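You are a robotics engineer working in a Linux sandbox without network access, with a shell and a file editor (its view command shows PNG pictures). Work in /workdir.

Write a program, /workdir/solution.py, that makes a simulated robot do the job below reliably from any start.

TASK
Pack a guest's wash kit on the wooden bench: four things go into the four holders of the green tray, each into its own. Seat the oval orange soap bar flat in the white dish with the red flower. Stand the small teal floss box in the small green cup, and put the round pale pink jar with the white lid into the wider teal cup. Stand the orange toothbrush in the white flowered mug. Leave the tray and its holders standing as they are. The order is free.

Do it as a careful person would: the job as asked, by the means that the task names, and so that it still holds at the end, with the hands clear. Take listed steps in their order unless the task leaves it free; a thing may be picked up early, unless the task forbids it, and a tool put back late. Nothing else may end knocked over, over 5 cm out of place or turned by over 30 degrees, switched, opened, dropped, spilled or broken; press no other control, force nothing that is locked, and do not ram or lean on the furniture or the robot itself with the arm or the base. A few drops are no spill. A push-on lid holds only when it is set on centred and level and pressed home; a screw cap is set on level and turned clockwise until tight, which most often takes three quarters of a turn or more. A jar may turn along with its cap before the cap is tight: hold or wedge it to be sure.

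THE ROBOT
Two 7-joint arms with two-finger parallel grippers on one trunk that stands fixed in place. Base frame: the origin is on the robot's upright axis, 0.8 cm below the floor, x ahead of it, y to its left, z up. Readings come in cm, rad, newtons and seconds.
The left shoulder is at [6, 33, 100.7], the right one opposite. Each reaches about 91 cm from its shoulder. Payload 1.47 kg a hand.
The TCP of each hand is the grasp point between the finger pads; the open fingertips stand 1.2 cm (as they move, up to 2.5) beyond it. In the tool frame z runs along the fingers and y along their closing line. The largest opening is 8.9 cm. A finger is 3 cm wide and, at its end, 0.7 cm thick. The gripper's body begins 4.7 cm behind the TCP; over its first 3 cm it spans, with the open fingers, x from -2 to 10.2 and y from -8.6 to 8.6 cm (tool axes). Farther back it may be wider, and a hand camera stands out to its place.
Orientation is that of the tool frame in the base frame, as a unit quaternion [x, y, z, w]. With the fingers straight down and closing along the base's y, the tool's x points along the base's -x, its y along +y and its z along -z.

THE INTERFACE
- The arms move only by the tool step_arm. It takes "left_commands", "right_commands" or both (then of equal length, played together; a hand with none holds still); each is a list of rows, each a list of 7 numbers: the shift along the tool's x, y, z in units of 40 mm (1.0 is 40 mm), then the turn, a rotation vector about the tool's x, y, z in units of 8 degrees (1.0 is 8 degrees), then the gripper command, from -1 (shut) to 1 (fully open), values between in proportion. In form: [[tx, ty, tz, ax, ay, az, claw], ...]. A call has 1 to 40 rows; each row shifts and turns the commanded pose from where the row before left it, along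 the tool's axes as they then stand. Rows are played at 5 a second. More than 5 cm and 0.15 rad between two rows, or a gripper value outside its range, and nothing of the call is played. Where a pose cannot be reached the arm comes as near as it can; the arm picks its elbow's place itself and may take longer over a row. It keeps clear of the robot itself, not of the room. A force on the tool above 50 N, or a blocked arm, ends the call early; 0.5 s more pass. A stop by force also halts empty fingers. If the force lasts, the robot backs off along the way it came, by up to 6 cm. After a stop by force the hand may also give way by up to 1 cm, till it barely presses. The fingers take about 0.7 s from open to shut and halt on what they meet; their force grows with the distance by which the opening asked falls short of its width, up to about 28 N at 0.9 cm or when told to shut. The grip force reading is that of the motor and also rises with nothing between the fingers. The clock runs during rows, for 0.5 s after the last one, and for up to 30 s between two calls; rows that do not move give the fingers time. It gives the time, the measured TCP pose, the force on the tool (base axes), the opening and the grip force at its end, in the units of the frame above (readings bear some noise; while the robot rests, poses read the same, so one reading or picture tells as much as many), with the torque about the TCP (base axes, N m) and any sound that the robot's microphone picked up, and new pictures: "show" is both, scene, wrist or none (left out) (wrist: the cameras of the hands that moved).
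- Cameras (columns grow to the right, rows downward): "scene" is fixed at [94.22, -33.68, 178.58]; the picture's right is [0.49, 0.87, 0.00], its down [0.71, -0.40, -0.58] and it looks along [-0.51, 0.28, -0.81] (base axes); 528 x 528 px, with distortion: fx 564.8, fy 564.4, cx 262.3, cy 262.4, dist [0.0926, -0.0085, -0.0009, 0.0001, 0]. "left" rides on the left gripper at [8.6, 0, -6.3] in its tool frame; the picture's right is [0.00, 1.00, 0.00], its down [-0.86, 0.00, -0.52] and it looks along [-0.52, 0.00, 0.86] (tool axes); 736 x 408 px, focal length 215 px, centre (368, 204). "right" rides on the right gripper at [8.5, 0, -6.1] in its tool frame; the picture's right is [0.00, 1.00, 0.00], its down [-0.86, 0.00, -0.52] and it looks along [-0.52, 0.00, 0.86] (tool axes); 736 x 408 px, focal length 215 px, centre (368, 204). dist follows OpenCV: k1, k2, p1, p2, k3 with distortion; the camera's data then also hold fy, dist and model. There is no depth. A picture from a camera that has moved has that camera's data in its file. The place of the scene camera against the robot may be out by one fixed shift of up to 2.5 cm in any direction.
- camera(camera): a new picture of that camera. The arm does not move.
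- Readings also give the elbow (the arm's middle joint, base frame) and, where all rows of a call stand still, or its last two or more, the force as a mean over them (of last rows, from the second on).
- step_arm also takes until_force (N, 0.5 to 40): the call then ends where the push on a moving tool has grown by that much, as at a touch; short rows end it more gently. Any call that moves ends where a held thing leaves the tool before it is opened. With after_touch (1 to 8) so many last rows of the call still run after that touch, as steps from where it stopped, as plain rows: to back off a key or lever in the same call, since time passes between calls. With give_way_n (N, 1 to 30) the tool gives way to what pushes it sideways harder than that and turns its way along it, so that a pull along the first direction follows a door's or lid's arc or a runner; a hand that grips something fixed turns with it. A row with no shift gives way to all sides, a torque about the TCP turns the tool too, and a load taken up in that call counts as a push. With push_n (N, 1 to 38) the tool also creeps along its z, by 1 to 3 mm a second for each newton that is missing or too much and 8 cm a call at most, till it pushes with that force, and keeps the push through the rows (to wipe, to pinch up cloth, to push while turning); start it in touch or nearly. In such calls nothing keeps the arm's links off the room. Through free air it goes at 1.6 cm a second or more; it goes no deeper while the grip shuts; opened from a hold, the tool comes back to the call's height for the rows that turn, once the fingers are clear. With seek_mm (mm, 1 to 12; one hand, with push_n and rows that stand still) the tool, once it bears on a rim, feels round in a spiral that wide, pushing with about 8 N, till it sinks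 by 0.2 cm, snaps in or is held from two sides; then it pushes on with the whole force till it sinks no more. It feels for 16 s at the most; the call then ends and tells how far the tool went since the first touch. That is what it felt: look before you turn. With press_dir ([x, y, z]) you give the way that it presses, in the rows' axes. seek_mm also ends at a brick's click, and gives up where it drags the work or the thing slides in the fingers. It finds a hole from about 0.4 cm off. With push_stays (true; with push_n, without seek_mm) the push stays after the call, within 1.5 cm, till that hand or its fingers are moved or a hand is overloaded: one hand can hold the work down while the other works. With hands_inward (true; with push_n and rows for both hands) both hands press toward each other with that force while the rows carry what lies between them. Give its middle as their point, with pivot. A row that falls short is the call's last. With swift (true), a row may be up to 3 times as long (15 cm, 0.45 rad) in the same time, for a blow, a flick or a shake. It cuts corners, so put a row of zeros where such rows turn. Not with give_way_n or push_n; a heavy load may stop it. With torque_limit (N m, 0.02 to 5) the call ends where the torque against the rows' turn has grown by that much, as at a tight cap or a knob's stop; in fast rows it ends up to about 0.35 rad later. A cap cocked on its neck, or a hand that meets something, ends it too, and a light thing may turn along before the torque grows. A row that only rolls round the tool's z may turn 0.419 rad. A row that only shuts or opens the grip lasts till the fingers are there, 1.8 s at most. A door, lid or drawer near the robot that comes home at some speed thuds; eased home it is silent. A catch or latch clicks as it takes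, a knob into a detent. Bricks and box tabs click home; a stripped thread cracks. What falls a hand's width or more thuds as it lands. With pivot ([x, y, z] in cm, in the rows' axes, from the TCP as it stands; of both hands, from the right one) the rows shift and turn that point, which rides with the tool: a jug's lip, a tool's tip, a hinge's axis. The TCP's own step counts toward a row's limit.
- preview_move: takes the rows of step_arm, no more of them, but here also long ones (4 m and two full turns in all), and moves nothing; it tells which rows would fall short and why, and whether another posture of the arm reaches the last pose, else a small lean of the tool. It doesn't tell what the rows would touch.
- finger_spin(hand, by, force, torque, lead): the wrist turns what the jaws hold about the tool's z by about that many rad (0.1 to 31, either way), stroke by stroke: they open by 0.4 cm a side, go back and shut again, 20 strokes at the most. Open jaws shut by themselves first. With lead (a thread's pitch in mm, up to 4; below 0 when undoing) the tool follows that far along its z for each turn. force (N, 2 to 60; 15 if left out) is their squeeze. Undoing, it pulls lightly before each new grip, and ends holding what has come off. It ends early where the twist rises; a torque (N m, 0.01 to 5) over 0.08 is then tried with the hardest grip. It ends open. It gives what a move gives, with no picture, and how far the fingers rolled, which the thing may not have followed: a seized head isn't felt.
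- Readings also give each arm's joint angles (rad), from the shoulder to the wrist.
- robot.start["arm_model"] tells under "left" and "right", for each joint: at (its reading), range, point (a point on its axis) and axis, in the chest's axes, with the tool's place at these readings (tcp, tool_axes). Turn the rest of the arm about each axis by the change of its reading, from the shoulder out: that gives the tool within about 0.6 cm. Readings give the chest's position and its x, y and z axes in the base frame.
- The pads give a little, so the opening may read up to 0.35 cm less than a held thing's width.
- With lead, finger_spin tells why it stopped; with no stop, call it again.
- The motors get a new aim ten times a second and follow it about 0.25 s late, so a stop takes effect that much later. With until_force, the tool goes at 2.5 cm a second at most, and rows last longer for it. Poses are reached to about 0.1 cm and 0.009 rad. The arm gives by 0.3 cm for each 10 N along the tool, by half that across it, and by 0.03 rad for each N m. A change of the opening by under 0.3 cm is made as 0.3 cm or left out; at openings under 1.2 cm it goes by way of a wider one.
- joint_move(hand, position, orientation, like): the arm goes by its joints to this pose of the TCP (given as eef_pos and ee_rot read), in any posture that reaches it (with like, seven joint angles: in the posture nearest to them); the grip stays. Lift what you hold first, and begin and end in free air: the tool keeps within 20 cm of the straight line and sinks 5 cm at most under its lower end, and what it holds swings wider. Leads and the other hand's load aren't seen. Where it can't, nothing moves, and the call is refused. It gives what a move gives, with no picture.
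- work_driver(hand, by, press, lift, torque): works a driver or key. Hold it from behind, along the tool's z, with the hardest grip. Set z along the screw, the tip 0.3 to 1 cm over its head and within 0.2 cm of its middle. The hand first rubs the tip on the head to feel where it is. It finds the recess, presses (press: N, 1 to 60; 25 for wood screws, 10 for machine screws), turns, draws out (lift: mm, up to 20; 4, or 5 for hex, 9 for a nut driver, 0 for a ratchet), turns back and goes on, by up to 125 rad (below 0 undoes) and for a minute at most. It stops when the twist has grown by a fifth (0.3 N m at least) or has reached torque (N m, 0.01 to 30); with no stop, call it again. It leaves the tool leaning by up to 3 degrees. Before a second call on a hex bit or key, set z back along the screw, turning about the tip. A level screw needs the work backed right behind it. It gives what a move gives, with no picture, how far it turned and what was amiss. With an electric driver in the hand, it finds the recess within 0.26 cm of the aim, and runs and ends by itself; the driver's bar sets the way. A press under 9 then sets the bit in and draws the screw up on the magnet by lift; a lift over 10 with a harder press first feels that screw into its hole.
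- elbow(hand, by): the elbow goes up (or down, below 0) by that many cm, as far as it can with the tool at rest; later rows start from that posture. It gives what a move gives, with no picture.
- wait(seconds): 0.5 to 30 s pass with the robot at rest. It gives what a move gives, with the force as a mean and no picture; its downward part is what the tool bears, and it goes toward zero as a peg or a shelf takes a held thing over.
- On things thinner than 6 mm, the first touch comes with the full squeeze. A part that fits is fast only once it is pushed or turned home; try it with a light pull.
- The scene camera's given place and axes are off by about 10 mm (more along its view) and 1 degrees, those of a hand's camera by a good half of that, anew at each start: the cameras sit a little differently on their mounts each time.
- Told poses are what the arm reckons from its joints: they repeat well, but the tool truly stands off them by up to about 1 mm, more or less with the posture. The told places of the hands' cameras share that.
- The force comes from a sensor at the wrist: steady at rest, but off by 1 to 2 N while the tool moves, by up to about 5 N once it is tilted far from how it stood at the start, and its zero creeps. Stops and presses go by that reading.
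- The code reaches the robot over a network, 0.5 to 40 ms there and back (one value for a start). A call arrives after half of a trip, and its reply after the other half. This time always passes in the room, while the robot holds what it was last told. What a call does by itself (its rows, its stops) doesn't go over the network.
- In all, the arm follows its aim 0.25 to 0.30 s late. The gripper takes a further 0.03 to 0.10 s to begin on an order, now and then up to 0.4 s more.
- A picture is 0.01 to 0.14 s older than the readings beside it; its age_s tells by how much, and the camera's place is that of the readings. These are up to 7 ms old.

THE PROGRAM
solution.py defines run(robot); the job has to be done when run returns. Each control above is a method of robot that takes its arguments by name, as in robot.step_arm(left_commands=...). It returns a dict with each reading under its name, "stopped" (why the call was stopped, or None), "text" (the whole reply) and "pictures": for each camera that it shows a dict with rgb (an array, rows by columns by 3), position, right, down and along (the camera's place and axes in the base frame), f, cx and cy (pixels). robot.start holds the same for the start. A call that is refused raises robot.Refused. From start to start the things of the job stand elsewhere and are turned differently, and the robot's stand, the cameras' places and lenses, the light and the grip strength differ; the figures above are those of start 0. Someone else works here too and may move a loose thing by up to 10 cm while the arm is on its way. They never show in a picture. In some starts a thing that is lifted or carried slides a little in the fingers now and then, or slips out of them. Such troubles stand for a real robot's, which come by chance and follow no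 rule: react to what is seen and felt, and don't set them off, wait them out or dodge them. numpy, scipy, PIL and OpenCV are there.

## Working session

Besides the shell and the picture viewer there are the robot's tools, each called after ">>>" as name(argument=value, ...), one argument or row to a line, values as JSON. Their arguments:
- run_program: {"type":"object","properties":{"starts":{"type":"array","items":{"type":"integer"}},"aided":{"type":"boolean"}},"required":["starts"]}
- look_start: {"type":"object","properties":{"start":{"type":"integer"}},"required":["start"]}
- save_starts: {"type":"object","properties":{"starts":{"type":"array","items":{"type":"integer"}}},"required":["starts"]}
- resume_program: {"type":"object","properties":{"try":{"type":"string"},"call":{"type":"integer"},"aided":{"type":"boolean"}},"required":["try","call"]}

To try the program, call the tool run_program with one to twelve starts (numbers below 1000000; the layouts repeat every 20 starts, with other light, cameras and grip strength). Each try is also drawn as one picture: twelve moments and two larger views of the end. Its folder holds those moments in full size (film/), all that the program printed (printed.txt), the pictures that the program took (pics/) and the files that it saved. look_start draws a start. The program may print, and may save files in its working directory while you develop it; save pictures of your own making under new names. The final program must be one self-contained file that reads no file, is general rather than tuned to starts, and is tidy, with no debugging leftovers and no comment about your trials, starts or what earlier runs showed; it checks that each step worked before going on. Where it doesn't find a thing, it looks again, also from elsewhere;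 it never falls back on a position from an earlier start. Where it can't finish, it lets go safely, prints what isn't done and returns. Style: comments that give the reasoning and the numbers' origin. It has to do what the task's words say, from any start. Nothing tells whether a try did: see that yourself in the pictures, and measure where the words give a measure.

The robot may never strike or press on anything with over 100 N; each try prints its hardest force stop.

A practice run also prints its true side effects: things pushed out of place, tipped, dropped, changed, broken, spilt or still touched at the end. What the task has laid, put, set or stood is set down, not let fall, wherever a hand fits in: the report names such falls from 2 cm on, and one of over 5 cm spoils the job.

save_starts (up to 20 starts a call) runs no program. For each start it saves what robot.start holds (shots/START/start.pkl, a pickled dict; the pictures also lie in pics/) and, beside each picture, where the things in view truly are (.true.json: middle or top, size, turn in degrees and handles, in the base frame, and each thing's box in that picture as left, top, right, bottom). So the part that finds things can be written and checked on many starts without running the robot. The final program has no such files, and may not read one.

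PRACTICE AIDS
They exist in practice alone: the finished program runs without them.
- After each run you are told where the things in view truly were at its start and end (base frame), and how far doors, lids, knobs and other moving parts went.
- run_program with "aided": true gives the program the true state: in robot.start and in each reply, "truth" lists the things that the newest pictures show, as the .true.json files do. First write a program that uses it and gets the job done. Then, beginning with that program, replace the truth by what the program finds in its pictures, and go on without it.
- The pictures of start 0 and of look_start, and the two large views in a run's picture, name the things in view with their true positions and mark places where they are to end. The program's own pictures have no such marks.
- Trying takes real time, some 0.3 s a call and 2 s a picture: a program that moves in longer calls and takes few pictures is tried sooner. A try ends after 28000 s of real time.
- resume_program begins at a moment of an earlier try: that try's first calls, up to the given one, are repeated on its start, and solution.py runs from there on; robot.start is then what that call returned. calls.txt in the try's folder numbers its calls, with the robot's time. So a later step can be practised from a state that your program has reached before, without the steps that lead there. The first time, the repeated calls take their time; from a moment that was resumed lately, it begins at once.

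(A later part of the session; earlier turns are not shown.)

```bash
cd /workdir && cat src/c_vision.py
```

```text
# ---------------------------------------------------------------- pictures

# Colours are told by log(R/G) and log(G/B), which shade leaves alone. These are
# the bench's in neutral light; each camera's cast is taken out against them.
WOOD = np.array([0.19, 0.28])


def ramp(values, none, full):
    return np.clip((values - none) / (full - none), 0, 1)


# How well a pixel matches a colour, from 0 to 1. The ramps lie between the
# clusters of wood, orange (0.45, 0.65), green (-0.5, 0.5), teal (-0.7, 0.05),
# yellow (0.3, 1) and white or pink (0 to 0.3, 0.05). v is the log brightness.
COLOURS = {
    "orange": lambda a, b, v: ramp(a + b, 0.58, 0.85) * ramp(a - 0.33 * b, 0, 0.08) * ramp(b, 0.1, 0.25),
    "green": lambda a, b, v: ramp(a, 0.02, -0.25) * ramp(b, 0.12, 0.25),
    "teal": lambda a, b, v: ramp(a, 0.05, -0.3) * ramp(b, 0.32, 0.22) * ramp(b, -0.22, -0.1),
    "pale": lambda a, b, v: ramp(b, 0.25, 0.13) * ramp(a, -0.35, -0.18) * ramp(v, 3.4, 3.9),
    "wood": lambda a, b, v: (ramp(np.abs(a - 0.68 * b), 0.08, 0.04) * ramp(a + b, 0.26, 0.36)
                             * ramp(a + b, 0.8, 0.68) * ramp(v, 3.2, 3.5)),
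}


def sample(image, pixels):
    """Bilinear values at an array of (column, row) pairs; 0 outside the image."""
    flat = pixels.reshape(-1, 2).astype(np.float32)
    table = np.resize(flat, (len(flat) // 1000 + 1, 1000, 2))
    values = cv2.remap(image, table, None, cv2.INTER_LINEAR)
    return values.ravel()[:len(flat)].reshape(pixels.shape[:-1])


class View:
    """A picture and its camera. mount (the camera's offset from its told pose)
    and cast are arrays shared with that camera's other views."""

    def __init__(self, picture, mount=np.zeros(6), cast=np.zeros(2), tool=None, opening=None):
        axes = np.column_stack([picture[key] for key in ("right", "down", "along")])
        self.told = pose(picture["position"], Rotation.from_matrix(axes).as_matrix())
        self.mount, self.cast, self.tool = mount, cast, tool
        self.focal = picture["f"]
        self.centre = np.array([picture["cx"], picture["cy"]]) - 0.5
        self.radial = picture["dist"][0] if "dist" in picture else 0.0
        self.rgb = cv2.GaussianBlur(np.asarray(picture["rgb"], np.uint8), (0, 0), 0.7)
        self.maps = {}
        self.open = np.full(self.rgb.shape[:2], 255, np.uint8)     # 0 on the hand itself
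        if tool is not None:
            for box, side in itertools.product(hand_boxes(opening)[:5], (1, -1)):
                self.paint(self.open, apply(tool, corners(*box) * (1, side, 1)), 0)
            self.open = cv2.erode(self.open, np.ones((5, 5)))

    @property
    def frame(self):
        return self.told @ twist(self.mount)

    def project(self, points):
        local = apply(inverse(self.frame), points)
        flat = local[..., :2] / np.maximum(local[..., 2:], 0.1)
        if self.radial:
            flat = flat * (1 + self.radial * (flat ** 2).sum(-1, keepdims=True))
        return np.clip(self.centre + self.focal * flat, -1e4, 1e4)

    def on_level(self, pixels, level):
        frame = self.frame
        rays = np.column_stack([(pixels - self.centre) / self.focal, np.ones(len(pixels))]) @ frame[:3, :3].T
        return frame[:3, 3] + rays * (level - frame[2, 3]) / rays[:, 2:]

    def paint(self, image, points, value):
        cv2.fillConvexPoly(image, cv2.convexHull(np.int32(np.round(self.project(points)))), value)

    def shows(self, pixels):
        return sample(self.open, pixels) > 250

    def chroma(self):
        red, green, blue = cv2.split(np.log(self.rgb.astype(np.float32) + 4))
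        return red - green, green - blue, np.maximum(red, green)

    def match(self, colour, pixels):
        key = (colour, *self.cast)
        if key not in self.maps:
            a, b, v = self.chroma()
            self.maps[key] = np.uint8(255 * COLOURS[colour](a - self.cast[0], b - self.cast[1], v))
        return sample(self.maps[key], pixels) / 255


def balance_colours(views):
    """Find a camera's cast from the commonest brownish colour, which is the bench's."""
    found = []
    for view in views:
        a, b, v = view.chroma()
        brown = (np.abs(a - WOOD[0]) < 0.15) & (np.abs(b - WOOD[1]) < 0.16) & (v > 4)
        found.append(np.column_stack([a[brown], b[brown]]))
    views[0].cast[:] = np.median(np.vstack(found), axis=0) - WOOD


def grain_map(view, grid):
    """The wood grain as seen from straight above, and where there is wood."""
    pixels = view.project(grid)
    sharp = np.linalg.norm(grid - view.frame[:3, 3], axis=-1) < 50
    wood = np.uint8((view.match("wood", pixels) > 0.3) & view.shows(pixels) & sharp)
    wood = np.float32(cv2.erode(cv2.medianBlur(wood, 5), np.ones((5, 5))))
    grain = sample(view.chroma()[2], pixels)
    grain -= cv2.GaussianBlur(grain * wood, (0, 0), 4) / (cv2.GaussianBlur(wood, (0, 0), 4) + 1e-6)
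    return cv2.GaussianBlur(np.clip(grain * wood, -0.08, 0.08), (0, 0), 1), wood


def grain_matches(first, second, search, half=24):
    """Yield cell, shift and weight matrix of each patch found in both grain maps.

    The weights follow the match's sharpness, which is low along the grain.
    """
    wide = half + search
    shared = cv2.blur(first[1] * second[1], (2 * half + 1,) * 2) > 0.7
    for row, column in wide + half * np.argwhere(shared[wide:-wide:half, wide:-wide:half]):
        scores = cv2.matchTemplate(second[0][row - wide:row + wide + 1, column - wide:column + wide + 1],
                                   first[0][row - half:row + half + 1, column - half:column + half + 1],
                                   cv2.TM_CCOEFF_NORMED)
        i, j = np.unravel_index(scores.argmax(), scores.shape)
        if scores[i, j] < 0.55 or not (0 < i < 2 * search and 0 < j < 2 * search):
            continue
        s = scores[i - 1:i + 2, j - 1:j + 2]
        slope = np.array([s[2, 1] - s[0, 1], s[1, 2] - s[1, 0]]) / 2
        mixed = (s[0, 0] + s[2, 2] - s[0, 2] - s[2, 0]) / 4
        bend = -np.array([[s[2, 1] + s[0, 1] - 2 * s[1, 1], mixed], [mixed, s[1, 2] + s[1, 0] - 2 * s[1, 1]]])
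        if np.linalg.eigvalsh(bend)[0] > 0.002:
            shift = np.array([i, j]) - search + np.linalg.solve(bend, slope)
            yield (row, column), shift, np.linalg.cholesky(bend / np.trace(bend))


def calibrate(views, middle):
    """Set one camera's mount so that its views of the grain agree; give the bench's height.

    middle is a rough point on the bench. The first round allows for 4 cm of error.
    """
    mount, level = views[0].mount, middle[2]
    for cell, search, noise in ((0.2, 20, 0.4), (0.125, 8, 0.1), (0.125, 4, 0.05)):
        grid = lattice(middle[0] + np.arange(-25, 35, cell), middle[1] + np.arange(-45, 45, cell), [level])[:, :, 0]
        maps = [(view, grain_map(view, grid)) for view in views]
        pairs = []
        for (one, first), (other, second) in itertools.combinations(maps, 2):
            found = [(grid[at], grid[at] + (*shift * cell, 0), weight)
                     for at, shift, weight in grain_matches(first, second, search)]
            if found:
                here, there, weights = map(np.array, zip(*found))
                pairs.append((one, one.project(here), other, other.project(there), weights / noise))
        if sum(len(pair[1]) for pair in pairs) < 30:
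            raise Setback("too little of the bench is in view to calibrate a camera")

        def misfit(values):
            mount[:] = values[:6]
            gaps = [np.einsum("ni,nij->nj", (one.on_level(a, values[6]) - other.on_level(b, values[6]))[:, :2], w)
                    for one, a, other, b, w in pairs]
            # The stated spread of the mounts, 0.7 cm and 0.7 degrees, is a weak prior.
            return np.concatenate([np.vstack(gaps).ravel(), values[:3] / 0.7, values[3:6] / 0.012])

        best = least_squares(misfit, [*mount, level], loss="soft_l1" if search > 10 else "cauchy",
                             x_scale=[1, 1, 1, 0.03, 0.03, 0.03, 1])
        mount[:], level = best.x[:6], best.x[6]
    if np.median(np.abs(best.fun)) * noise > 0.1:
        raise Setback("a camera's views of the bench do not agree")
    return level


# ---------------------------------------------------------------- finding things

# The freedoms of a fit: columns of (shift, rotation vector) in the base frame.
ANY_WAY = np.eye(6)
ON_A_TOP = ANY_WAY[:, [0, 1, 5]]
UPRIGHT = ANY_WAY[:, [0, 1, 2, 5]]


def hidden(points, eye, walls):
    """Which points a wall of the tray or of a cup hides from the eye."""
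    result = np.zeros(len(points), bool)
    for holder, place in walls.items():
        local, top = apply(inverse(place), points), apply(inverse(place), eye)
        share = np.clip((holder.rim - local[:, 2]) / np.maximum(top[2] - local[:, 2], 1e-6), 0, 1)
        ray = local + np.linspace(0, 1, 8)[:, None, None] * share[:, None] * (top - local)
        inside = holder.surrounds(ray)
        result |= inside.any(0) & ~inside.all(0)
    return result


def outline_steps(shape, place, view, walls, window):
    """Look across the shape's outline, as the view would show it, for its colour's edge.

    Gives, for each visible point of the outline, the pixels to that edge, how
    clear the edge is (0 to 1), and how a twist of the shape moves the point.
    """
    frame, offsets, result = view.frame, np.arange(-window - 3, window + 4), []
    for points, colour in shape.parts:
        world = apply(place, points)
        flat = view.project(world)
        order = cv2.convexHull(np.float32(flat), returnPoints=False).ravel()
        order = np.append(order, order[0])
        sides = np.diff(flat[order], axis=0)
        run = np.append(0, np.cumsum(np.linalg.norm(sides, axis=1)))
        at = np.interp((np.arange(64) + 0.5) / 64 * run[-1], run, np.arange(len(run)))
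        side = np.minimum(at.astype(int), len(sides) - 1)
        edge = world[order[side]] + (at - side)[:, None] * (world[order[side + 1]] - world[order[side]])
        normal = unit(sides[side, ::-1] * (1, -1))
        line = view.project(edge)[:, None] + offsets[:, None] * normal[:, None]
        seen = view.shows(line)
        keep = seen[:, window:window + 7].all(1) & ~hidden(edge, frame[:3, 3], walls)

        # A step is the colour of three pixels inside less that of three outside.
        steps = ndimage.correlate1d(view.match(colour, line), np.array([1, 1, 1, 0, -1, -1, -1]) / 3)
        steps = (steps * ndimage.minimum_filter1d(seen, 7))[:, 3:-3].clip(0)
        ways = offsets[3:-3]
        best = (steps * (1 - 0.4 * np.abs(ways) / window)).argmax(1)
        clarity = steps[np.arange(len(best)), best]
        peak = (steps - 0.6 * clarity[:, None]).clip(0) * (np.abs(ways - ways[best, None]) <= 2)
        gap = peak @ ways / (peak.sum(1) + 1e-9)

        local = apply(inverse(frame), edge)
        depth = np.maximum(local[:, 2:], 1)
        pull = np.hstack([normal, -(normal * local[:, :2]).sum(1, keepdims=True) / depth])
        pull = view.focal / depth * pull @ frame[:3, :3].T
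        result.append(np.column_stack([gap, clarity, pull, np.cross(edge - place[:3, 3], pull)])[keep])
    return np.vstack(result)


def agreement(shape, place, views, walls):
    """The share of the visible outline that lies on an edge of the right colour."""
    steps = np.vstack([outline_steps(shape, place, view, walls, 4) for view in views])
    return (ramp(steps[:, 1], 0.1, 0.4) * ramp(np.abs(steps[:, 0]), 3.5, 1.5)).sum() / max(len(steps), 24)


def fit(shape, place, views, walls, freedoms, windows=(12, 12, 8, 8, 5, 5, 3, 3)):
    """Move a shape within its freedoms till its outline matches the views."""
    for window in windows:
        steps = np.vstack([outline_steps(shape, place, view, walls, window) for view in views])
        gap, trust, pull = steps[:, 0], ramp(steps[:, 1], 0.1, 0.7), steps[:, 2:] @ freedoms
        change = np.zeros(freedoms.shape[1])
        for _ in range(4):      # reweighting discounts edges that belong to something else
            weighted = pull.T * trust / (1 + ((gap - pull @ change) / (0.3 * window)) ** 2)
            change = np.linalg.solve(weighted @ pull + 30 * np.eye(len(change)), weighted @ gap)
        motion = twist(freedoms @ change)
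        place = pose(place[:3, 3] + motion[:3, 3], motion[:3, :3] @ place[:3, :3])
    return place


def colour_map(views, colour, grid):
    """The mean match of a colour at points in space, over the views that show them."""
    total, count = 0, 0
    for view in views:
        pixels = view.project(grid)
        seen = view.shows(pixels)
        total, count = total + view.match(colour, pixels) * seen, count + seen
    return np.float32(total / np.maximum(count, 1.5))


def likely_places(shape, views, middle, level, span, count=3, cell=0.4):
    """Rough (score, pose) pairs: where the shape's footprint has its colours and a band round it has not."""
    size = int(np.linalg.norm(shape.points, axis=1).max() / cell) + 8
    found = []
    for rest in shape.rests:
        grid = lattice(middle[0] + np.arange(-span[0], span[0], cell), middle[1] + np.arange(-span[1], span[1], cell),
                       [shape.resting(rest, 0, 0, level)[2, 3]])[:, :, 0]
        maps = {colour: colour_map(views, colour, grid) for colour in {colour for _, colour in shape.parts}}
        turns = [turn("z", yaw) @ rest for yaw in (range(0, 360, 5) if shape is BRUSH else range(-90, 90, 15))]
        scores = np.ones((len(turns), *grid.shape[:2]), np.float32)
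        for score, axes in zip(scores, turns):
            for points, colour in shape.parts:
                foot = np.zeros((2 * size + 1,) * 2, np.float32)
                cells = np.int32(np.round(apply(axes, points)[:, 1::-1] / cell)) + size
                cv2.fillConvexPoly(foot, cv2.convexHull(cells), 1)
                band = cv2.dilate(foot, np.ones((11, 11))) - cv2.dilate(foot, np.ones((3, 3)))
                score *= cv2.filter2D(maps[colour], -1, foot / foot.sum() - band / band.sum()).clip(0.03)
        best = scores.max(0)
        for _ in range(count):
            i, j = np.unravel_index(best.argmax(), best.shape)
            found.append((best[i, j], shape.resting(turns[scores[:, i, j].argmax()], *grid[i, j, :2], level)))
            best[np.linalg.norm(grid - grid[i, j], axis=-1) < 4] = 0
    return sorted(found, key=lambda pair: -pair[0])


def find_rim(cup, views, middle, span):
    """The place of a cup near middle (on the bench), and how clearly its rim shows.

    Lit from above, a rim is a thin bright ring, also where green stands on green.
    """
    brightness = [view.chroma()[2] for view in views]
    for cell, width in ((0.2, 0.4), (0.04, 0.3)):
        ways = np.arange(-span, span + cell / 2, cell)
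        centres = middle + corners(ways, ways, [0])
        total, count = 0, 0
        for view, image in zip(views, brightness):
            inner, rim, outer = (view.project(centres[:, None] + cup.outline(cup.rim, grow, 32))
                                 for grow in (-width, 0, width))
            seen = view.shows(inner) & view.shows(outer)
            ridge = sum(np.tanh(4 * (sample(image, rim) - sample(image, beside))) for beside in (inner, outer)) / 2
            if cell > 0.1:      # colour picks the cup, but would pull the fine search toward its body
                ridge *= view.match(cup.colour, rim)
            total, count = total + (ridge * seen).sum(1), count + seen.sum(1)
        scores = total / np.maximum(count, 16 * len(views))
        middle, span = centres[scores.argmax()], 0.28
    return pose(middle), scores.max()


def find_tray(views):
    """The tray's place on the bench, at whatever height within the arms' reach, or None."""
    guesses = [likely_places(TRAY_SHAPE, views, (60, 0), level, (50, 70), 1, 1.0)[0] for level in range(70, 104, 3)]
    place = max(guesses, key=lambda pair: pair[0])[1]
    place = fit(TRAY_SHAPE, place, views, {}, UPRIGHT, (25, 25, 20, 20, 15, 15))
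    # Uncalibrated cameras disagree by some pixels, so each may confirm it by itself.
    if max(agreement(TRAY_SHAPE, fit(TRAY_SHAPE, place, [view], {}, UPRIGHT), [view], {}) for view in views) > 0.5:
        return raised(place, -TRAY.rim / 2)
    return None


def find_clutter(views, tray, things):
    """Points that fill whatever else stands on the bench, and points of bare bench.

    A point is taken as filled if hardly any view sees the bench or the tray through it.
    """
    level = tray[2, 3]
    grid = lattice(np.arange(-25, 45), np.arange(-80, 80), np.arange(0.5, 14))
    space = apply(tray, grid)
    wood = colour_map(views, "wood", space[:, :, 0] - UP * 0.5)
    bench = np.zeros(wood.shape, np.uint8)
    boards = cv2.morphologyEx(np.uint8(wood > 0.6), cv2.MORPH_OPEN, np.ones((5, 5)))
    cv2.fillConvexPoly(bench, cv2.convexHull(cv2.findNonZero(boards)), 1)
    points = space[(bench > 0) & ~TRAY.surrounds(grid[:, :, 0], 1.5)].reshape(-1, 3)
    edge = apply(tray, grid[cv2.erode(bench, np.ones((3, 3))) > 0, 0] * (1, 1, 0))
    clear, count = 0, 0
    for view in views:
        # Pixels of the four things, or beyond the bench's edge, say nothing.
        usable = view.open.copy()
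        for shape, place in things.items():
            view.paint(usable, apply(place, shape.points), 0)
        pixels, eye = view.project(points), view.frame[:3, 3]
        behind = eye + (points - eye) * (level - eye[2]) / (points[:, 2:] - eye[2])
        front = apply(inverse(tray), edge)[:, 0].min()
        seen = (sample(cv2.erode(usable, np.ones((7, 7))), pixels) > 250) & (apply(inverse(tray), behind)[:, 0] > front)
        through = np.maximum(view.match("wood", pixels), view.match("green", pixels) * hidden(points, eye, {}))
        tray_mask = np.zeros_like(usable)
        view.paint(tray_mask, apply(tray, np.vstack([TRAY.outline(0, 0.3), TRAY.outline(TRAY.rim, 0.3)])), 1)
        over_tray = sample(tray_mask, pixels) > 0
        seen &= ~hidden(points, eye, {TRAY: tray})
        clear, count = clear + seen * np.maximum(through, over_tray), count + seen
    return points[(count >= 3) & (clear <= 0.25 * count)], space[wood > 0.6, 0] - UP * 0.5
```

```bash
cd /workdir && cat dev/base0.py dev/aided1.py; cat solution.py | tail -80
```

```text
import numpy as np, pickle, time
from scipy.spatial.transform import Rotation as Rot
UP=np.array([0,0,1.])
def rz(a): return Rot.from_euler('z',a,degrees=True).as_matrix()
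def ry(a): return Rot.from_euler('y',a,degrees=True).as_matrix()
def rx(a): return Rot.from_euler('x',a,degrees=True).as_matrix()
DOWN=np.diag([1.,-1,-1])
def down(yaw,tilt=0,roll=0): return rz(yaw)@DOWN@ry(tilt)@rx(roll)
def tip(w): return 1.2+np.sqrt(5.5**2-(3.5465-(8.87-w)/2)**2)-4.204
LOG=[]; TRUTH={}
def note(r):
    for t in r.get('truth') or []:
        if isinstance(t,dict) and 'centre' in t and 'size' in t:
            if t['name']=='toothbrush' and t['size'][2]>10 and t['tilt']>80 and t['centre'][1]>20: continue
            TRUTH[t['name']]=t
class Arm:
    def __init__(s,robot,side):
        s.robot=robot; s.side=side; s.r=robot.start; s.claw=1; s.sh=np.array([6,33 if side=='left' else -33,100.7])
    def call(s,name,**k):
        r=getattr(s.robot,name)(**k); LOG.append((name,k,r)); note(r)
        if 'time_s' in r: s.r=r
        if r['stopped']: print('  stopped:',r['stopped'])
        return r
    p=property(lambda s:np.array(s.r[s.side+'_eef_pos']))
    R=property(lambda s:Rot.from_quat(s.r[s.side+'_ee_rot']).as_matrix())
    w=property(lambda s:s.r[s.side+'_gripper_width'])
    q=property(lambda s:s.r[s.side+'_joint angles'])
    F=property(lambda s:s.r[s.side+'_contact_force'])
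    def az(s,p): return np.degrees(np.arctan2(p[1]-s.sh[1],p[0]-s.sh[0]))
    def split(s,p,R):
        ax=np.cross(-UP,R[:,2]); n=np.linalg.norm(ax)
        lean=ax/max(n,1e-9)*np.arctan2(n,-R[2,2])
        x=Rot.from_rotvec(-lean).apply(R[:,0]); az=s.az(p)
        return lean, az+(np.degrees(np.arctan2(x[1],x[0]))-az+180)%360-180
    def move(s,p,R=None,step=4.5,turn=7.5,**k):
        p=np.array(p,float); R=s.R if R is None else R
        l0,y0=s.split(s.p,s.R); l1,y1=s.split(p,R)
        n=int(max(np.linalg.norm(p-s.p)/step,np.hypot(np.degrees(np.linalg.norm(l1-l0)),y1-y0)/turn))+1
        rows=[]; pp,RR=s.p,s.R; p0=s.p
        for t in np.arange(1,n+1)/n:
            pn=p0+(p-p0)*t; Rn=Rot.from_rotvec(l0+(l1-l0)*t).as_matrix()@down(y0+(y1-y0)*t)
            rows.append([*map(float,RR.T@(pn-pp)/4),*map(float,Rot.from_matrix(RR.T@Rn).as_rotvec(degrees=True)/8),s.claw]); pp,RR=pn,Rn
        for i in range(0,n,40):
            r=s.call('step_arm',**{s.side+'_commands':rows[i:i+40]},**k)
            if r['stopped']: break
        if not r['stopped'] and np.linalg.norm(s.p-p)>0.15: print('  off',s.p-p,s.q)
        return r
    def grip(s,w):
        s.claw=float(np.clip(w/4.45-1,-1,1))
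        return s.call('step_arm',**{s.side+'_commands':[[0]*6+[s.claw]]})
    def pic(s,c=None): return s.call('camera',camera=c or s.side)
import numpy as np, pickle, time
from scipy.spatial.transform import Rotation as Rot
UP=np.array([0,0,1.])
def rz(a): return Rot.from_euler('z',a,degrees=True).as_matrix()
def ry(a): return Rot.from_euler('y',a,degrees=True).as_matrix()
def rx(a): return Rot.from_euler('x',a,degrees=True).as_matrix()
DOWN=np.diag([1.,-1,-1])
def down(yaw,tilt=0,roll=0): return rz(yaw)@DOWN@ry(tilt)@rx(roll)
def tip(w): return 1.2+np.sqrt(5.5**2-(3.5465-(8.87-w)/2)**2)-4.204
LOG=[]; TRUTH={}
def note(r):
    for t in r.get('truth') or []:
        if isinstance(t,dict) and 'centre' in t and 'size' in t:
            if t['name']=='toothbrush' and t['size'][2]>10 and t['tilt']>80 and t['centre'][1]>20: continue
            TRUTH[t['name']]=t
class Arm:
    def __init__(s,robot,side):
        s.robot=robot; s.side=side; s.r=robot.start; s.claw=1; s.sh=np.array([6,33 if side=='left' else -33,100.7])
    def call(s,name,**k):
        r=getattr(s.robot,name)(**k); LOG.append((name,k,r)); note(r)
        if 'time_s' in r: s.r=r
        if r['stopped']: print('  stopped:',r['stopped'])
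        return r
    p=property(lambda s:np.array(s.r[s.side+'_eef_pos']))
    R=property(lambda s:Rot.from_quat(s.r[s.side+'_ee_rot']).as_matrix())
    w=property(lambda s:s.r[s.side+'_gripper_width'])
    q=property(lambda s:s.r[s.side+'_joint angles'])
    F=property(lambda s:s.r[s.side+'_contact_force'])
    def az(s,p): return np.degrees(np.arctan2(p[1]-s.sh[1],p[0]-s.sh[0]))
    def split(s,p,R):
        ax=np.cross(-UP,R[:,2]); n=np.linalg.norm(ax)
        lean=ax/max(n,1e-9)*np.arctan2(n,-R[2,2])
        x=Rot.from_rotvec(-lean).apply(R[:,0]); az=s.az(p)
        return lean, az+(np.degrees(np.arctan2(x[1],x[0]))-az+180)%360-180
    def move(s,p,R=None,step=4.5,turn=7.5,**k):
        p=np.array(p,float); R=s.R if R is None else R
        l0,y0=s.split(s.p,s.R); l1,y1=s.split(p,R)
        n=int(max(np.linalg.norm(p-s.p)/step,np.hypot(np.degrees(np.linalg.norm(l1-l0)),y1-y0)/turn))+1
        rows=[]; pp,RR=s.p,s.R; p0=s.p
        for t in np.arange(1,n+1)/n:
            pn=p0+(p-p0)*t; Rn=Rot.from_rotvec(l0+(l1-l0)*t).as_matrix()@down(y0+(y1-y0)*t)
            rows.append([*map(float,RR.T@(pn-pp)/4),*map(float,Rot.from_matrix(RR.T@Rn).as_rotvec(degrees=True)/8),s.claw]); pp,RR=pn,Rn
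        for i in range(0,n,40):
            r=s.call('step_arm',**{s.side+'_commands':rows[i:i+40]},**k)
            if r['stopped']: break
        if not r['stopped'] and np.linalg.norm(s.p-p)>0.15: print('  off',s.p-p,s.q)
        return r
    def grip(s,w):
        s.claw=float(np.clip(w/4.45-1,-1,1))
        return s.call('step_arm',**{s.side+'_commands':[[0]*6+[s.claw]]})
    def pic(s,c=None): return s.call('camera',camera=c or s.side)
import sys
def run(robot):
    so=sys.stdout; sys.stdout=open('out.txt','w')
    try: go(robot)
    finally:
        sys.stdout.close(); sys.stdout=so
        pickle.dump((robot.start,LOG),open('log.pkl','wb'))
def C(n): return np.array(TRUTH[n]['centre'])
def show(tag,a,n): print(tag,a.r['time_s'],n,'tcp',a.p,'w',a.w,a.r[a.side+'_finger_force'],'obj',C(n),TRUTH[n]['yaw'],TRUTH[n]['tilt'],'in hand',a.R.T@(C(n)-a.p),[ (k,v) for k,v in a.r.items() if 'sound' in k or 'hear' in k])
def near(y,ref): return ref+(y-ref+90)%180-90
def go(robot):
    np.set_printoptions(precision=2,suppress=True)
    note(robot.start)
    L,Rr=Arm(robot,'left'),Arm(robot,'right')
    z0=TRUTH['lip balm jar']['foot_top_z'][0]; J=C('lip balm jar')
    Rr.move([J[0]-3,J[1]-45,z0+22],down(0,20)); Rr.pic()
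    L.move([J[0]-3,J[1]+5,z0+22],down(0,20)); L.pic()
    def job(a,n,cup,width,depth,h,floor,yawp,yawq,tilt=0,drop=None):
        for i in range(2):
            R=down(yawp(),tilt); c=C(n); p=np.array([c[0],c[1],z0+h-depth])-R[:,2]*tip(width)
            a.claw=min(1,(width+2)/4.45-1)
            a.move(p+UP*(12 if i==0 else 4),R); a.pic(); show('hover',a,n)
        a.move(p,R,step=1.5); a.pic(); a.grip(0); a.pic(); show('gripped',a,n)
        a.move(p+UP*3,R,step=1.5); a.pic(); show('lift',a,n)
        a.move(p+UP*12,R,step=2.5); a.pic(); show('lift',a,n)
        R2=down(yawq,tilt); g=C(cup); g[2]=z0+floor+h/2
        a.move(g-R2@a.R.T@(C(n)-a.p)+UP*11.2,R2,step=2.5); a.pic(); show('over',a,n)
        q=g-R2@a.R.T@(C(n)-a.p)
        if drop:
            q[2]=z0+drop+tip(width)+0.1
            a.move(q+UP,R2,step=1.5); a.pic(); show('in',a,n)
            a.move(q-UP*2.5,R2,step=0.15,until_force=1.5); a.pic(); show('down',a,n); print('tip over rim',a.p[2]-tip(a.w)-z0-drop)
        else:
            a.move(q+UP*1.2,R2,step=1.5); a.pic(); show('in',a,n)
            a.move(q-UP*0.4,R2,step=0.15,until_force=2); a.pic(); show('down',a,n)
        a.grip(a.w+0.6); a.pic(); show('open',a,n)
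        a.move(a.p+UP*12,R2,step=2); a.pic(); show('done',a,n)
    job(L,'lip balm jar','mixing cup',5.2,0.6,4.1,1.2,lambda:-20,-20,drop=7.44)
    job(L,'honey soap bar','flowered soap dish',3.9,2.0,3.0,1.0,lambda:near(TRUTH['honey soap bar']['yaw'],0),near(TRUTH['peg tray']['yaw'],80))
    L.move([J[0]-3,J[1]+10,z0+22],down(0,20))
    job(Rr,'dental floss box','dosing cup',1.8,1.4,4.8,0.9,lambda:near(TRUTH['dental floss box']['yaw'],0),-60)
    a=Rr; n='toothbrush'
    for i in range(2):
        yaw=TRUTH[n]['yaw']; hd=rz(yaw)[:,0]; c=C(n); t=-15
        R=down(yaw,t); g=np.array([c[0],c[1],z0+0.6])+hd*4
        p=g+UP*(-0.6+0.1+1.5*abs(np.sin(np.radians(t))))-R[:,2]*tip(0.6)
        a.claw=-0.4
        a.move(p+UP*(16 if i==0 else 4),R); a.pic(); show('hover',a,n)
    a.move(p,R,step=1); a.grip(0); a.pic(); show('gripped',a,n)
    gt=a.R.T@(g-a.p); ht=a.R.T@hd
    a.move(p+UP*10,R,step=2); a.pic(); show('lift',a,n)
    R2=down(20,t+68); m=C('flowered tooth mug'); butt=gt-ht*13.45
    b=np.array([m[0],m[1],z0+1.3])-rz(20)[:,0]*1.6; h2=R2@ht
    a.move(p+UP*24,R2,step=2); a.pic(); show('lift',a,n)
    a.move(b+h2*13-R2@butt,R2,step=2); a.pic(); a.pic('scene'); show('over',a,n)
    a.move(b+h2*1.5-R2@butt,R2,step=1.5); a.pic(); show('in',a,n)
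    a.move(b-h2*1-R2@butt,R2,step=.2,until_force=1.5); a.pic(); a.pic('scene'); show('down',a,n)
    a.grip(2.5); a.pic(); show('open',a,n)
    a.move(a.p-R2[:,2]*7); a.pic(); show('done',a,n)
    a.move(a.p+UP*10,down(0,20)); a.pic(); a.pic('scene')
def down(yaw,tilt=0,roll=0): return rz(yaw)@DOWN@ry(tilt)@rx(roll)
def tip(w): return 1.2+np.sqrt(5.5**2-(3.5465-(8.87-w)/2)**2)-4.204
LOG=[]; TRUTH={}
def note(r):
    for t in r.get('truth') or []:
        if isinstance(t,dict) and 'centre' in t and 'size' in t:
            if t['name']=='toothbrush' and t['size'][2]>10 and t['tilt']>80 and t['centre'][1]>20: continue
            TRUTH[t['name']]=t
class Arm:
    def __init__(s,robot,side):
        s.robot=robot; s.side=side; s.r=robot.start; s.claw=1; s.sh=np.array([6,33 if side=='left' else -33,100.7])
    def call(s,name,**k):
        r=getattr(s.robot,name)(**k); LOG.append((name,k,r)); note(r)
        if 'time_s' in r: s.r=r
        if r['stopped']: print('  stopped:',r['stopped'])
        return r
    p=property(lambda s:np.array(s.r[s.side+'_eef_pos']))
    R=property(lambda s:Rot.from_quat(s.r[s.side+'_ee_rot']).as_matrix())
    w=property(lambda s:s.r[s.side+'_gripper_width'])
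    q=property(lambda s:s.r[s.side+'_joint angles'])
    F=property(lambda s:s.r[s.side+'_contact_force'])
    def az(s,p): return np.degrees(np.arctan2(p[1]-s.sh[1],p[0]-s.sh[0]))
    def split(s,p,R):
        ax=np.cross(-UP,R[:,2]); n=np.linalg.norm(ax)
        lean=ax/max(n,1e-9)*np.arctan2(n,-R[2,2])
        x=Rot.from_rotvec(-lean).apply(R[:,0]); az=s.az(p)
        return lean, az+(np.degrees(np.arctan2(x[1],x[0]))-az+180)%360-180
    def move(s,p,R=None,step=4.5,turn=7.5,**k):
        p=np.array(p,float); R=s.R if R is None else R
        l0,y0=s.split(s.p,s.R); l1,y1=s.split(p,R)
        n=int(max(np.linalg.norm(p-s.p)/step,np.hypot(np.degrees(np.linalg.norm(l1-l0)),y1-y0)/turn))+1
        rows=[]; pp,RR=s.p,s.R; p0=s.p
        for t in np.arange(1,n+1)/n:
            pn=p0+(p-p0)*t; Rn=Rot.from_rotvec(l0+(l1-l0)*t).as_matrix()@down(y0+(y1-y0)*t)
            rows.append([*map(float,RR.T@(pn-pp)/4),*map(float,Rot.from_matrix(RR.T@Rn).as_rotvec(degrees=True)/8),s.claw]); pp,RR=pn,Rn
        for i in range(0,n,40):
            r=s.call('step_arm',**{s.side+'_commands':rows[i:i+40]},**k)
            if r['stopped']: break
        if not r['stopped'] and np.linalg.norm(s.p-p)>0.15: print('  off',s.p-p,s.q)
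        return r
    def grip(s,w):
        s.claw=float(np.clip(w/4.45-1,-1,1))
        return s.call('step_arm',**{s.side+'_commands':[[0]*6+[s.claw]]})
    def pic(s,c=None): return s.call('camera',camera=c or s.side)
import sys
def run(robot):
    so=sys.stdout; sys.stdout=open('out.txt','w')
    try: go(robot)
    finally:
        sys.stdout.close(); sys.stdout=so
        pickle.dump((robot.start,LOG),open('log.pkl','wb'))
def C(n): return np.array(TRUTH[n]['centre'])
def show(tag,a,n): print(tag,a.r['time_s'],n,'tcp',a.p,'w',a.w,a.r[a.side+'_finger_force'],'obj',C(n),TRUTH[n]['yaw'],TRUTH[n]['tilt'],'in hand',a.R.T@(C(n)-a.p),[ (k,v) for k,v in a.r.items() if 'sound' in k or 'hear' in k])
def near(y,ref): return ref+(y-ref+90)%180-90

CAM=np.array([8.65,0,-6.3])
def reach(a,p,R):
    f=p-R[:,2]*24.7; d=f-a.sh; u=d-R[:,2]*(d@R[:,2]); w=f-7.6*u/np.linalg.norm(u)
    return np.linalg.norm(w-a.sh)
def view(a,T,h,yaw,tilt,off=(0,0)):
    R=down(a.az(T)+yaw,tilt); d=R@ry(-22)[:,2]
    p=T+np.array([*off,0])+d*h/d[2]-R@CAM
    out=rz(a.az(p))[:,0]
    while reach(a,p,R)>63: p=p-out
    while reach(a,p,R)<27: p=p+out
    a.move(p,R); a.pic(); print(a.side,p,a.q)
def go(robot):
    np.set_printoptions(precision=2,suppress=True)
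    note(robot.start)
    L,Rr=Arm(robot,'left'),Arm(robot,'right')
    z0=TRUTH['lip balm jar']['foot_top_z'][0]; J=C('lip balm jar'); tray=J+[5.5,-23,0]; tray[2]=z0
    Rr.move([42,-28,114],down(0,25)); Rr.pic()
    L.move([42,28,114],down(0,25)); L.pic(); L.pic('scene')
    for a,sg in ((L,1),(Rr,-1)):
        T=tray+[2,sg*27,0]
        view(a,T,30,-80,15,(0,6)); view(a,T,28,0,0,(3,sg*12)); view(a,T,30,80,15,(0,-6)); view(a,T,28,0,45,(6,0)); view(a,tray,30,0,20,(0,sg*3))
        for n in (['lip balm jar','honey soap bar'] if sg>0 else ['dental floss box','toothbrush']):
            T=C(n); T[2]=z0
            view(a,T,24,0,15,(0,-6)); view(a,T,24,0,15,(0,6))
        a.move([35,sg*45,114],down(0,25))
```

View /workdir/start0/pics/000_scene.png

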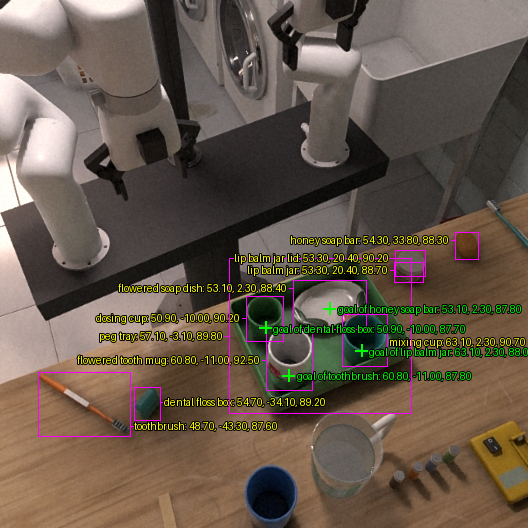

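```bash
cd /workdir && cat dev/lg.py dev/mont.py dev/ev.py dev/ev2.py; ls runs runs/004_start0 runs/004_start0/pics | head -120
```

```text
import pickle,glob,sys,numpy as np,cv2
sys.path.insert(0,'/workdir/dev')
from mont import montage
np.set_printoptions(precision=2,suppress=True,linewidth=170)
def load(run,st): return pickle.load(open(f'/workdir/runs/{int(run):03d}_start{st}/log.pkl','rb'))[:2]
def pics(run,st):
    s,L=load(run,st); out=[]; last=s
    for i,(n,k,r) in enumerate(L):
        if 'time_s' in r: last=r
        for c,p in (r.get('pictures') or {}).items(): out.append((i+1,c,p,last,r))
    return out
def truth(run,st):
    s,L=load(run,st); T={}
    for r in [s]+[x[2] for x in L]:
        for t in r.get('truth') or []:
            if 'centre' in t and 'size' in t and not (t['name']=='toothbrush' and (t['size'][0]<10 or t['centre'][1]>25)): T[t['name']]=t
    return T
def bgr(p): return np.array(p['rgb'])[:,:,::-1].copy()
import sys, cv2, numpy as np
def montage(ims, cols, out, scale=1):
    ims=[cv2.resize(i,None,fx=scale,fy=scale,interpolation=cv2.INTER_CUBIC if scale>1 else cv2.INTER_AREA) if scale!=1 else i for i in ims]
    h=max(i.shape[0] for i in ims); w=max(i.shape[1] for i in ims)
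    rows=(len(ims)+cols-1)//cols
    M=np.zeros((rows*h,cols*w,3),np.uint8)
    for k,i in enumerate(ims): M[k//cols*h:k//cols*h+i.shape[0],k%cols*w:k%cols*w+i.shape[1]]=i
    cv2.imwrite(out,M)
if __name__=='__main__':
    cols=int(sys.argv[1]); scale=float(sys.argv[2]); ims=[]
    for f in sys.argv[4:]:
        im=cv2.imread(f); cv2.putText(im,f.split('/')[-1][:-4],(5,15),0,.5,(0,255,255),1); ims.append(im)
    montage(ims,cols,sys.argv[3],scale)
import sys,time; sys.path.insert(0,'/workdir/dev')
from lg import *
for f in ('a_head','b_shapes','c_vision'): exec(compile(open(f'/workdir/src/{f}.py').read(),f'/workdir/src/{f}.py','exec'))
def tool(r,side): return pose(r[side+'_eef_pos'],Rotation.from_quat(r[side+'_ee_rot']).as_matrix())
def views(run,st,side,m=None):
    m=np.zeros(6) if m is None else m; c=np.zeros(2)
    V=[View(p[2],m,c,tool(p[3],side),p[3][side+'_gripper_width']) for p in pics(run,st) if p[1]==side]
    balance_colours(V[:6]); return V
def crop(v,shape,X,size=260,pad=1.6,cls=None):
    uv=v.project(apply(X,shape.points)); c=(uv.min(0)+uv.max(0))/2; s=size/(np.ptp(uv,axis=0).max()*pad)
    A=np.array([[s,0,size/2-s*c[0]],[0,s,size/2-s*c[1]]])
    src=v.rgb[...,::-1] if cls is None else cv2.cvtColor(np.uint8(255*v.match(cls,lattice(np.arange(v.rgb.shape[1]),np.arange(v.rgb.shape[0])).transpose(1,0,2)))&v.open,cv2.COLOR_GRAY2BGR)
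    im=cv2.warpAffine(src,A,(size,size),flags=cv2.INTER_CUBIC)
    for pts,_ in shape.parts:
        h=cv2.convexHull(np.int32(16*(v.project(apply(X,pts))*s+A[:,2]))); cv2.polylines(im,[h],True,(255,0,255),1,cv2.LINE_AA,4)
    return im
NAMES={SOAP:'honey soap bar',FLOSS:'dental floss box',JAR:'lip balm jar',BRUSH:'toothbrush',GREEN_CUP:'dosing cup',TEAL_CUP:'mixing cup',MUG:'flowered tooth mug',DISH:'flowered soap dish',TRAY:'peg tray'}
if __name__=='__main__':
  ims=[]
  for st in (2,6,9,10,13,16):
    T=truth(6,st); J=T['lip balm jar']; z0=J['foot_top_z'][0]; tray=pose([*J['centre'][:2],z0])@turn('z',J['yaw']+90)@pose([5.9,-23,0])
    def err(k,X):
        if NAMES[k] not in T: return '?'
        t=T[NAMES[k]]; return f"{X[:2,3]-t['centre'][:2]}"+(f" {(heading(X[:3,0])-t['yaw']+90)%(360 if k is BRUSH else 180)-90:.0f}" if k in(SOAP,FLOSS,BRUSH,DISH) else '')
    for side,sg in (('left',1),('right',-1)):
        V=views(6,st,side); z=calibrate(V[:6],tray[:3,3]+[0,sg*25,1.5]); tray[2,3]=z; line=f'{st} {side} dz {z-z0:.2f}'
        t0=time.time()
        for cup in CUPS:
            X,s=find_rim(cup,[V[5]],tray[:3,3],10); line+=f' | {cup.colour} {err(cup,X)} {s:.2f}'
        X=likely_places(DISH_SHAPE,[V[5]],tray[:3,3],z+.45,(12,14),1)[0][1]; X=fit(DISH_SHAPE,X,[V[5]],{TRAY:tray},ON_A_TOP); line+=f' | dish {err(DISH,X)} {agreement(DISH_SHAPE,X,[V[5]],{TRAY:tray}):.2f}\n    '
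        for k,sh in enumerate((JAR,SOAP) if sg>0 else (FLOSS,BRUSH)):
          for W in (V[:6],V[6+2*k:8+2*k]):
            res=[]
            for s,X in likely_places(sh,W,tray[:3,3]+[8,0,0],z,(30,70)):
                X=fit(sh,X,W,{TRAY:tray},ON_A_TOP); res.append((agreement(sh,X,W,{TRAY:tray}),s,X))
            res.sort(key=lambda r:-r[0]); X=res[0][2]
            line+=f' | {sh.name[:5]} {err(sh,X)} {res[0][0]:.2f}/{res[1][0]:.2f}'
          ims.append(crop(W[0],sh,X))
        print(line,f'{time.time()-t0:.1f}s')
  montage(ims,6,'/workdir/view/a.png')
from ev import *
cal=pickle.load(open('/workdir/dev/cal6.pkl','rb'))
o=''
for i in range(20):
    s=pickle.load(open(f'/workdir/shots/{i}/start.pkl','rb')); import json
    J=[t for c in ('scene','left') for t in json.load(open(f'/workdir/shots/{i}/pics/000_{c}.true.json'))['things'] if t['name']=='lip balm jar'][0]
    tray=pose([*J['centre'][:2],J['foot_top_z'][0]])@turn('z',J['yaw']+90)@pose([6.1,-23,0])
    V=[View(s['pictures']['scene'])]+[View(s['pictures'][h],tool=tool(s,h),opening=8.87) for h in('left','right')]
    X=find_tray(V); o+=f"{i}: {None if X is None else (np.round(X[:3,3]-tray[:3,3],1),round(heading(X[:3,0])-heading(tray[:3,0])))}  ".replace('array','')
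print(o)
D=[]; ims=[]
for st in (2,6,9,10,13,16):
    T=truth(6,st); J=T['lip balm jar']; z=cal[st,'left'][1]; tray=pose([*J['centre'][:2],z])@turn('z',J['yaw']+90)@pose([6.1,-23,0])
    V={s:views(6,st,s,cal[st,s][0]) for s in ('left','right')}
    th={sh:sh.resting(turn('z',T[NAMES[sh]]['yaw']),*T[NAMES[sh]]['centre'][:2],z) for sh in HOLDER_OF}
    D.append((th[SOAP],V['left'][1:5]+V['left'][8:]))
    t=time.time(); pts,bare=find_clutter(V['left']+V['right'],tray,th); t=time.time()-t
    H=np.zeros((70,160)); q=apply(inverse(tray),pts); np.maximum.at(H,(np.round(q[:,0]).astype(int)+25,np.round(q[:,1]).astype(int)+80),q[:,2]+.5)
    im=cv2.applyColorMap(np.uint8(H*18),cv2.COLORMAP_JET); im[H==0]=0; q=apply(inverse(tray),bare); m=np.zeros(H.shape,bool); m[np.round(q[:,0]).astype(int)+25,np.round(q[:,1]).astype(int)+80]=1; im[m&(H==0)]=90
    im=cv2.resize(im,None,fx=5,fy=5,interpolation=0); cv2.putText(im,f'{st} {t:.1f}s {len(pts)}',(5,20),0,.6,(255,255,255)); ims.append(im)
montage(ims,2,'/workdir/view/a.png')
from scipy.optimize import minimize
def mk(x):
    p,a,b,i1,i2,z0,z1=x
    return Shape('s',[(stacked(p,*[(a-i,b-i*.85,s*z) for i,z in((0,z0),(i1,z1),(i2,1.5)) for s in(1,-1)]),'orange')])
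def cost(x):
    sh=mk(x); g=np.vstack([outline_steps(sh,X,v,{},4) for X,W in D for v in W]); g=g[g[:,1]>.4]; return np.mean(np.minimum(g[:,0]**2,4))
x0=[2.8,3.2,1.95,.2,.7,.4,1.1]; o=minimize(cost,x0,method='Nelder-Mead',options=dict(maxfev=300)); print(cost(x0),o.x,o.fun)
runs:
002_start0
003_start0
004_start0
005_start0
006_start10
006_start13
006_start16
006_start2
006_start6
006_start9

runs/004_start0:
calls.txt
film
film.png
log.pkl
out.txt
pics
printed.txt
solution.py

runs/004_start0/pics:
000_left.json
000_left.png
000_right.json
000_right.png
000_scene.json
000_scene.png
003_right.json
003_right.png
006_left.json
006_left.png
008_left.json
008_left.png
010_left.json
010_left.png
012_left.json
012_left.png
014_left.json
014_left.png
017_left.json
017_left.png
019_left.json
019_left.png
021_left.json
021_left.png
024_left.json
024_left.png
026_left.json
026_left.png
028_left.json
028_left.png
031_left.json
031_left.png
033_left.json
033_left.png
035_left.json
035_left.png
037_left.json
037_left.png
040_left.json
040_left.png
042_left.json
042_left.png
044_left.json
044_left.png
047_left.json
047_left.png
049_left.json
049_left.png
051_left.json
051_left.png
054_left.json
054_left.png
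056_left.json
056_left.png
060_right.json
060_right.png
062_right.json
062_right.png
064_right.json
064_right.png
066_right.json
066_right.png
068_right.json
068_right.png
071_right.json
071_right.png
073_right.json
073_right.png
075_right.json
075_right.png
078_right.json
078_right.png
080_right.json
080_right.png
082_right.json
082_right.png
085_right.json
085_right.png
087_right.json
087_right.png
090_right.json
090_right.png
093_right.json
093_right.png
095_right.json
095_right.png
098_right.json
098_right.png
099_scene.json
099_scene.png
101_right.json
101_right.png
104_right.json
104_right.png
105_scene.json
105_scene.png
107_right.json
```

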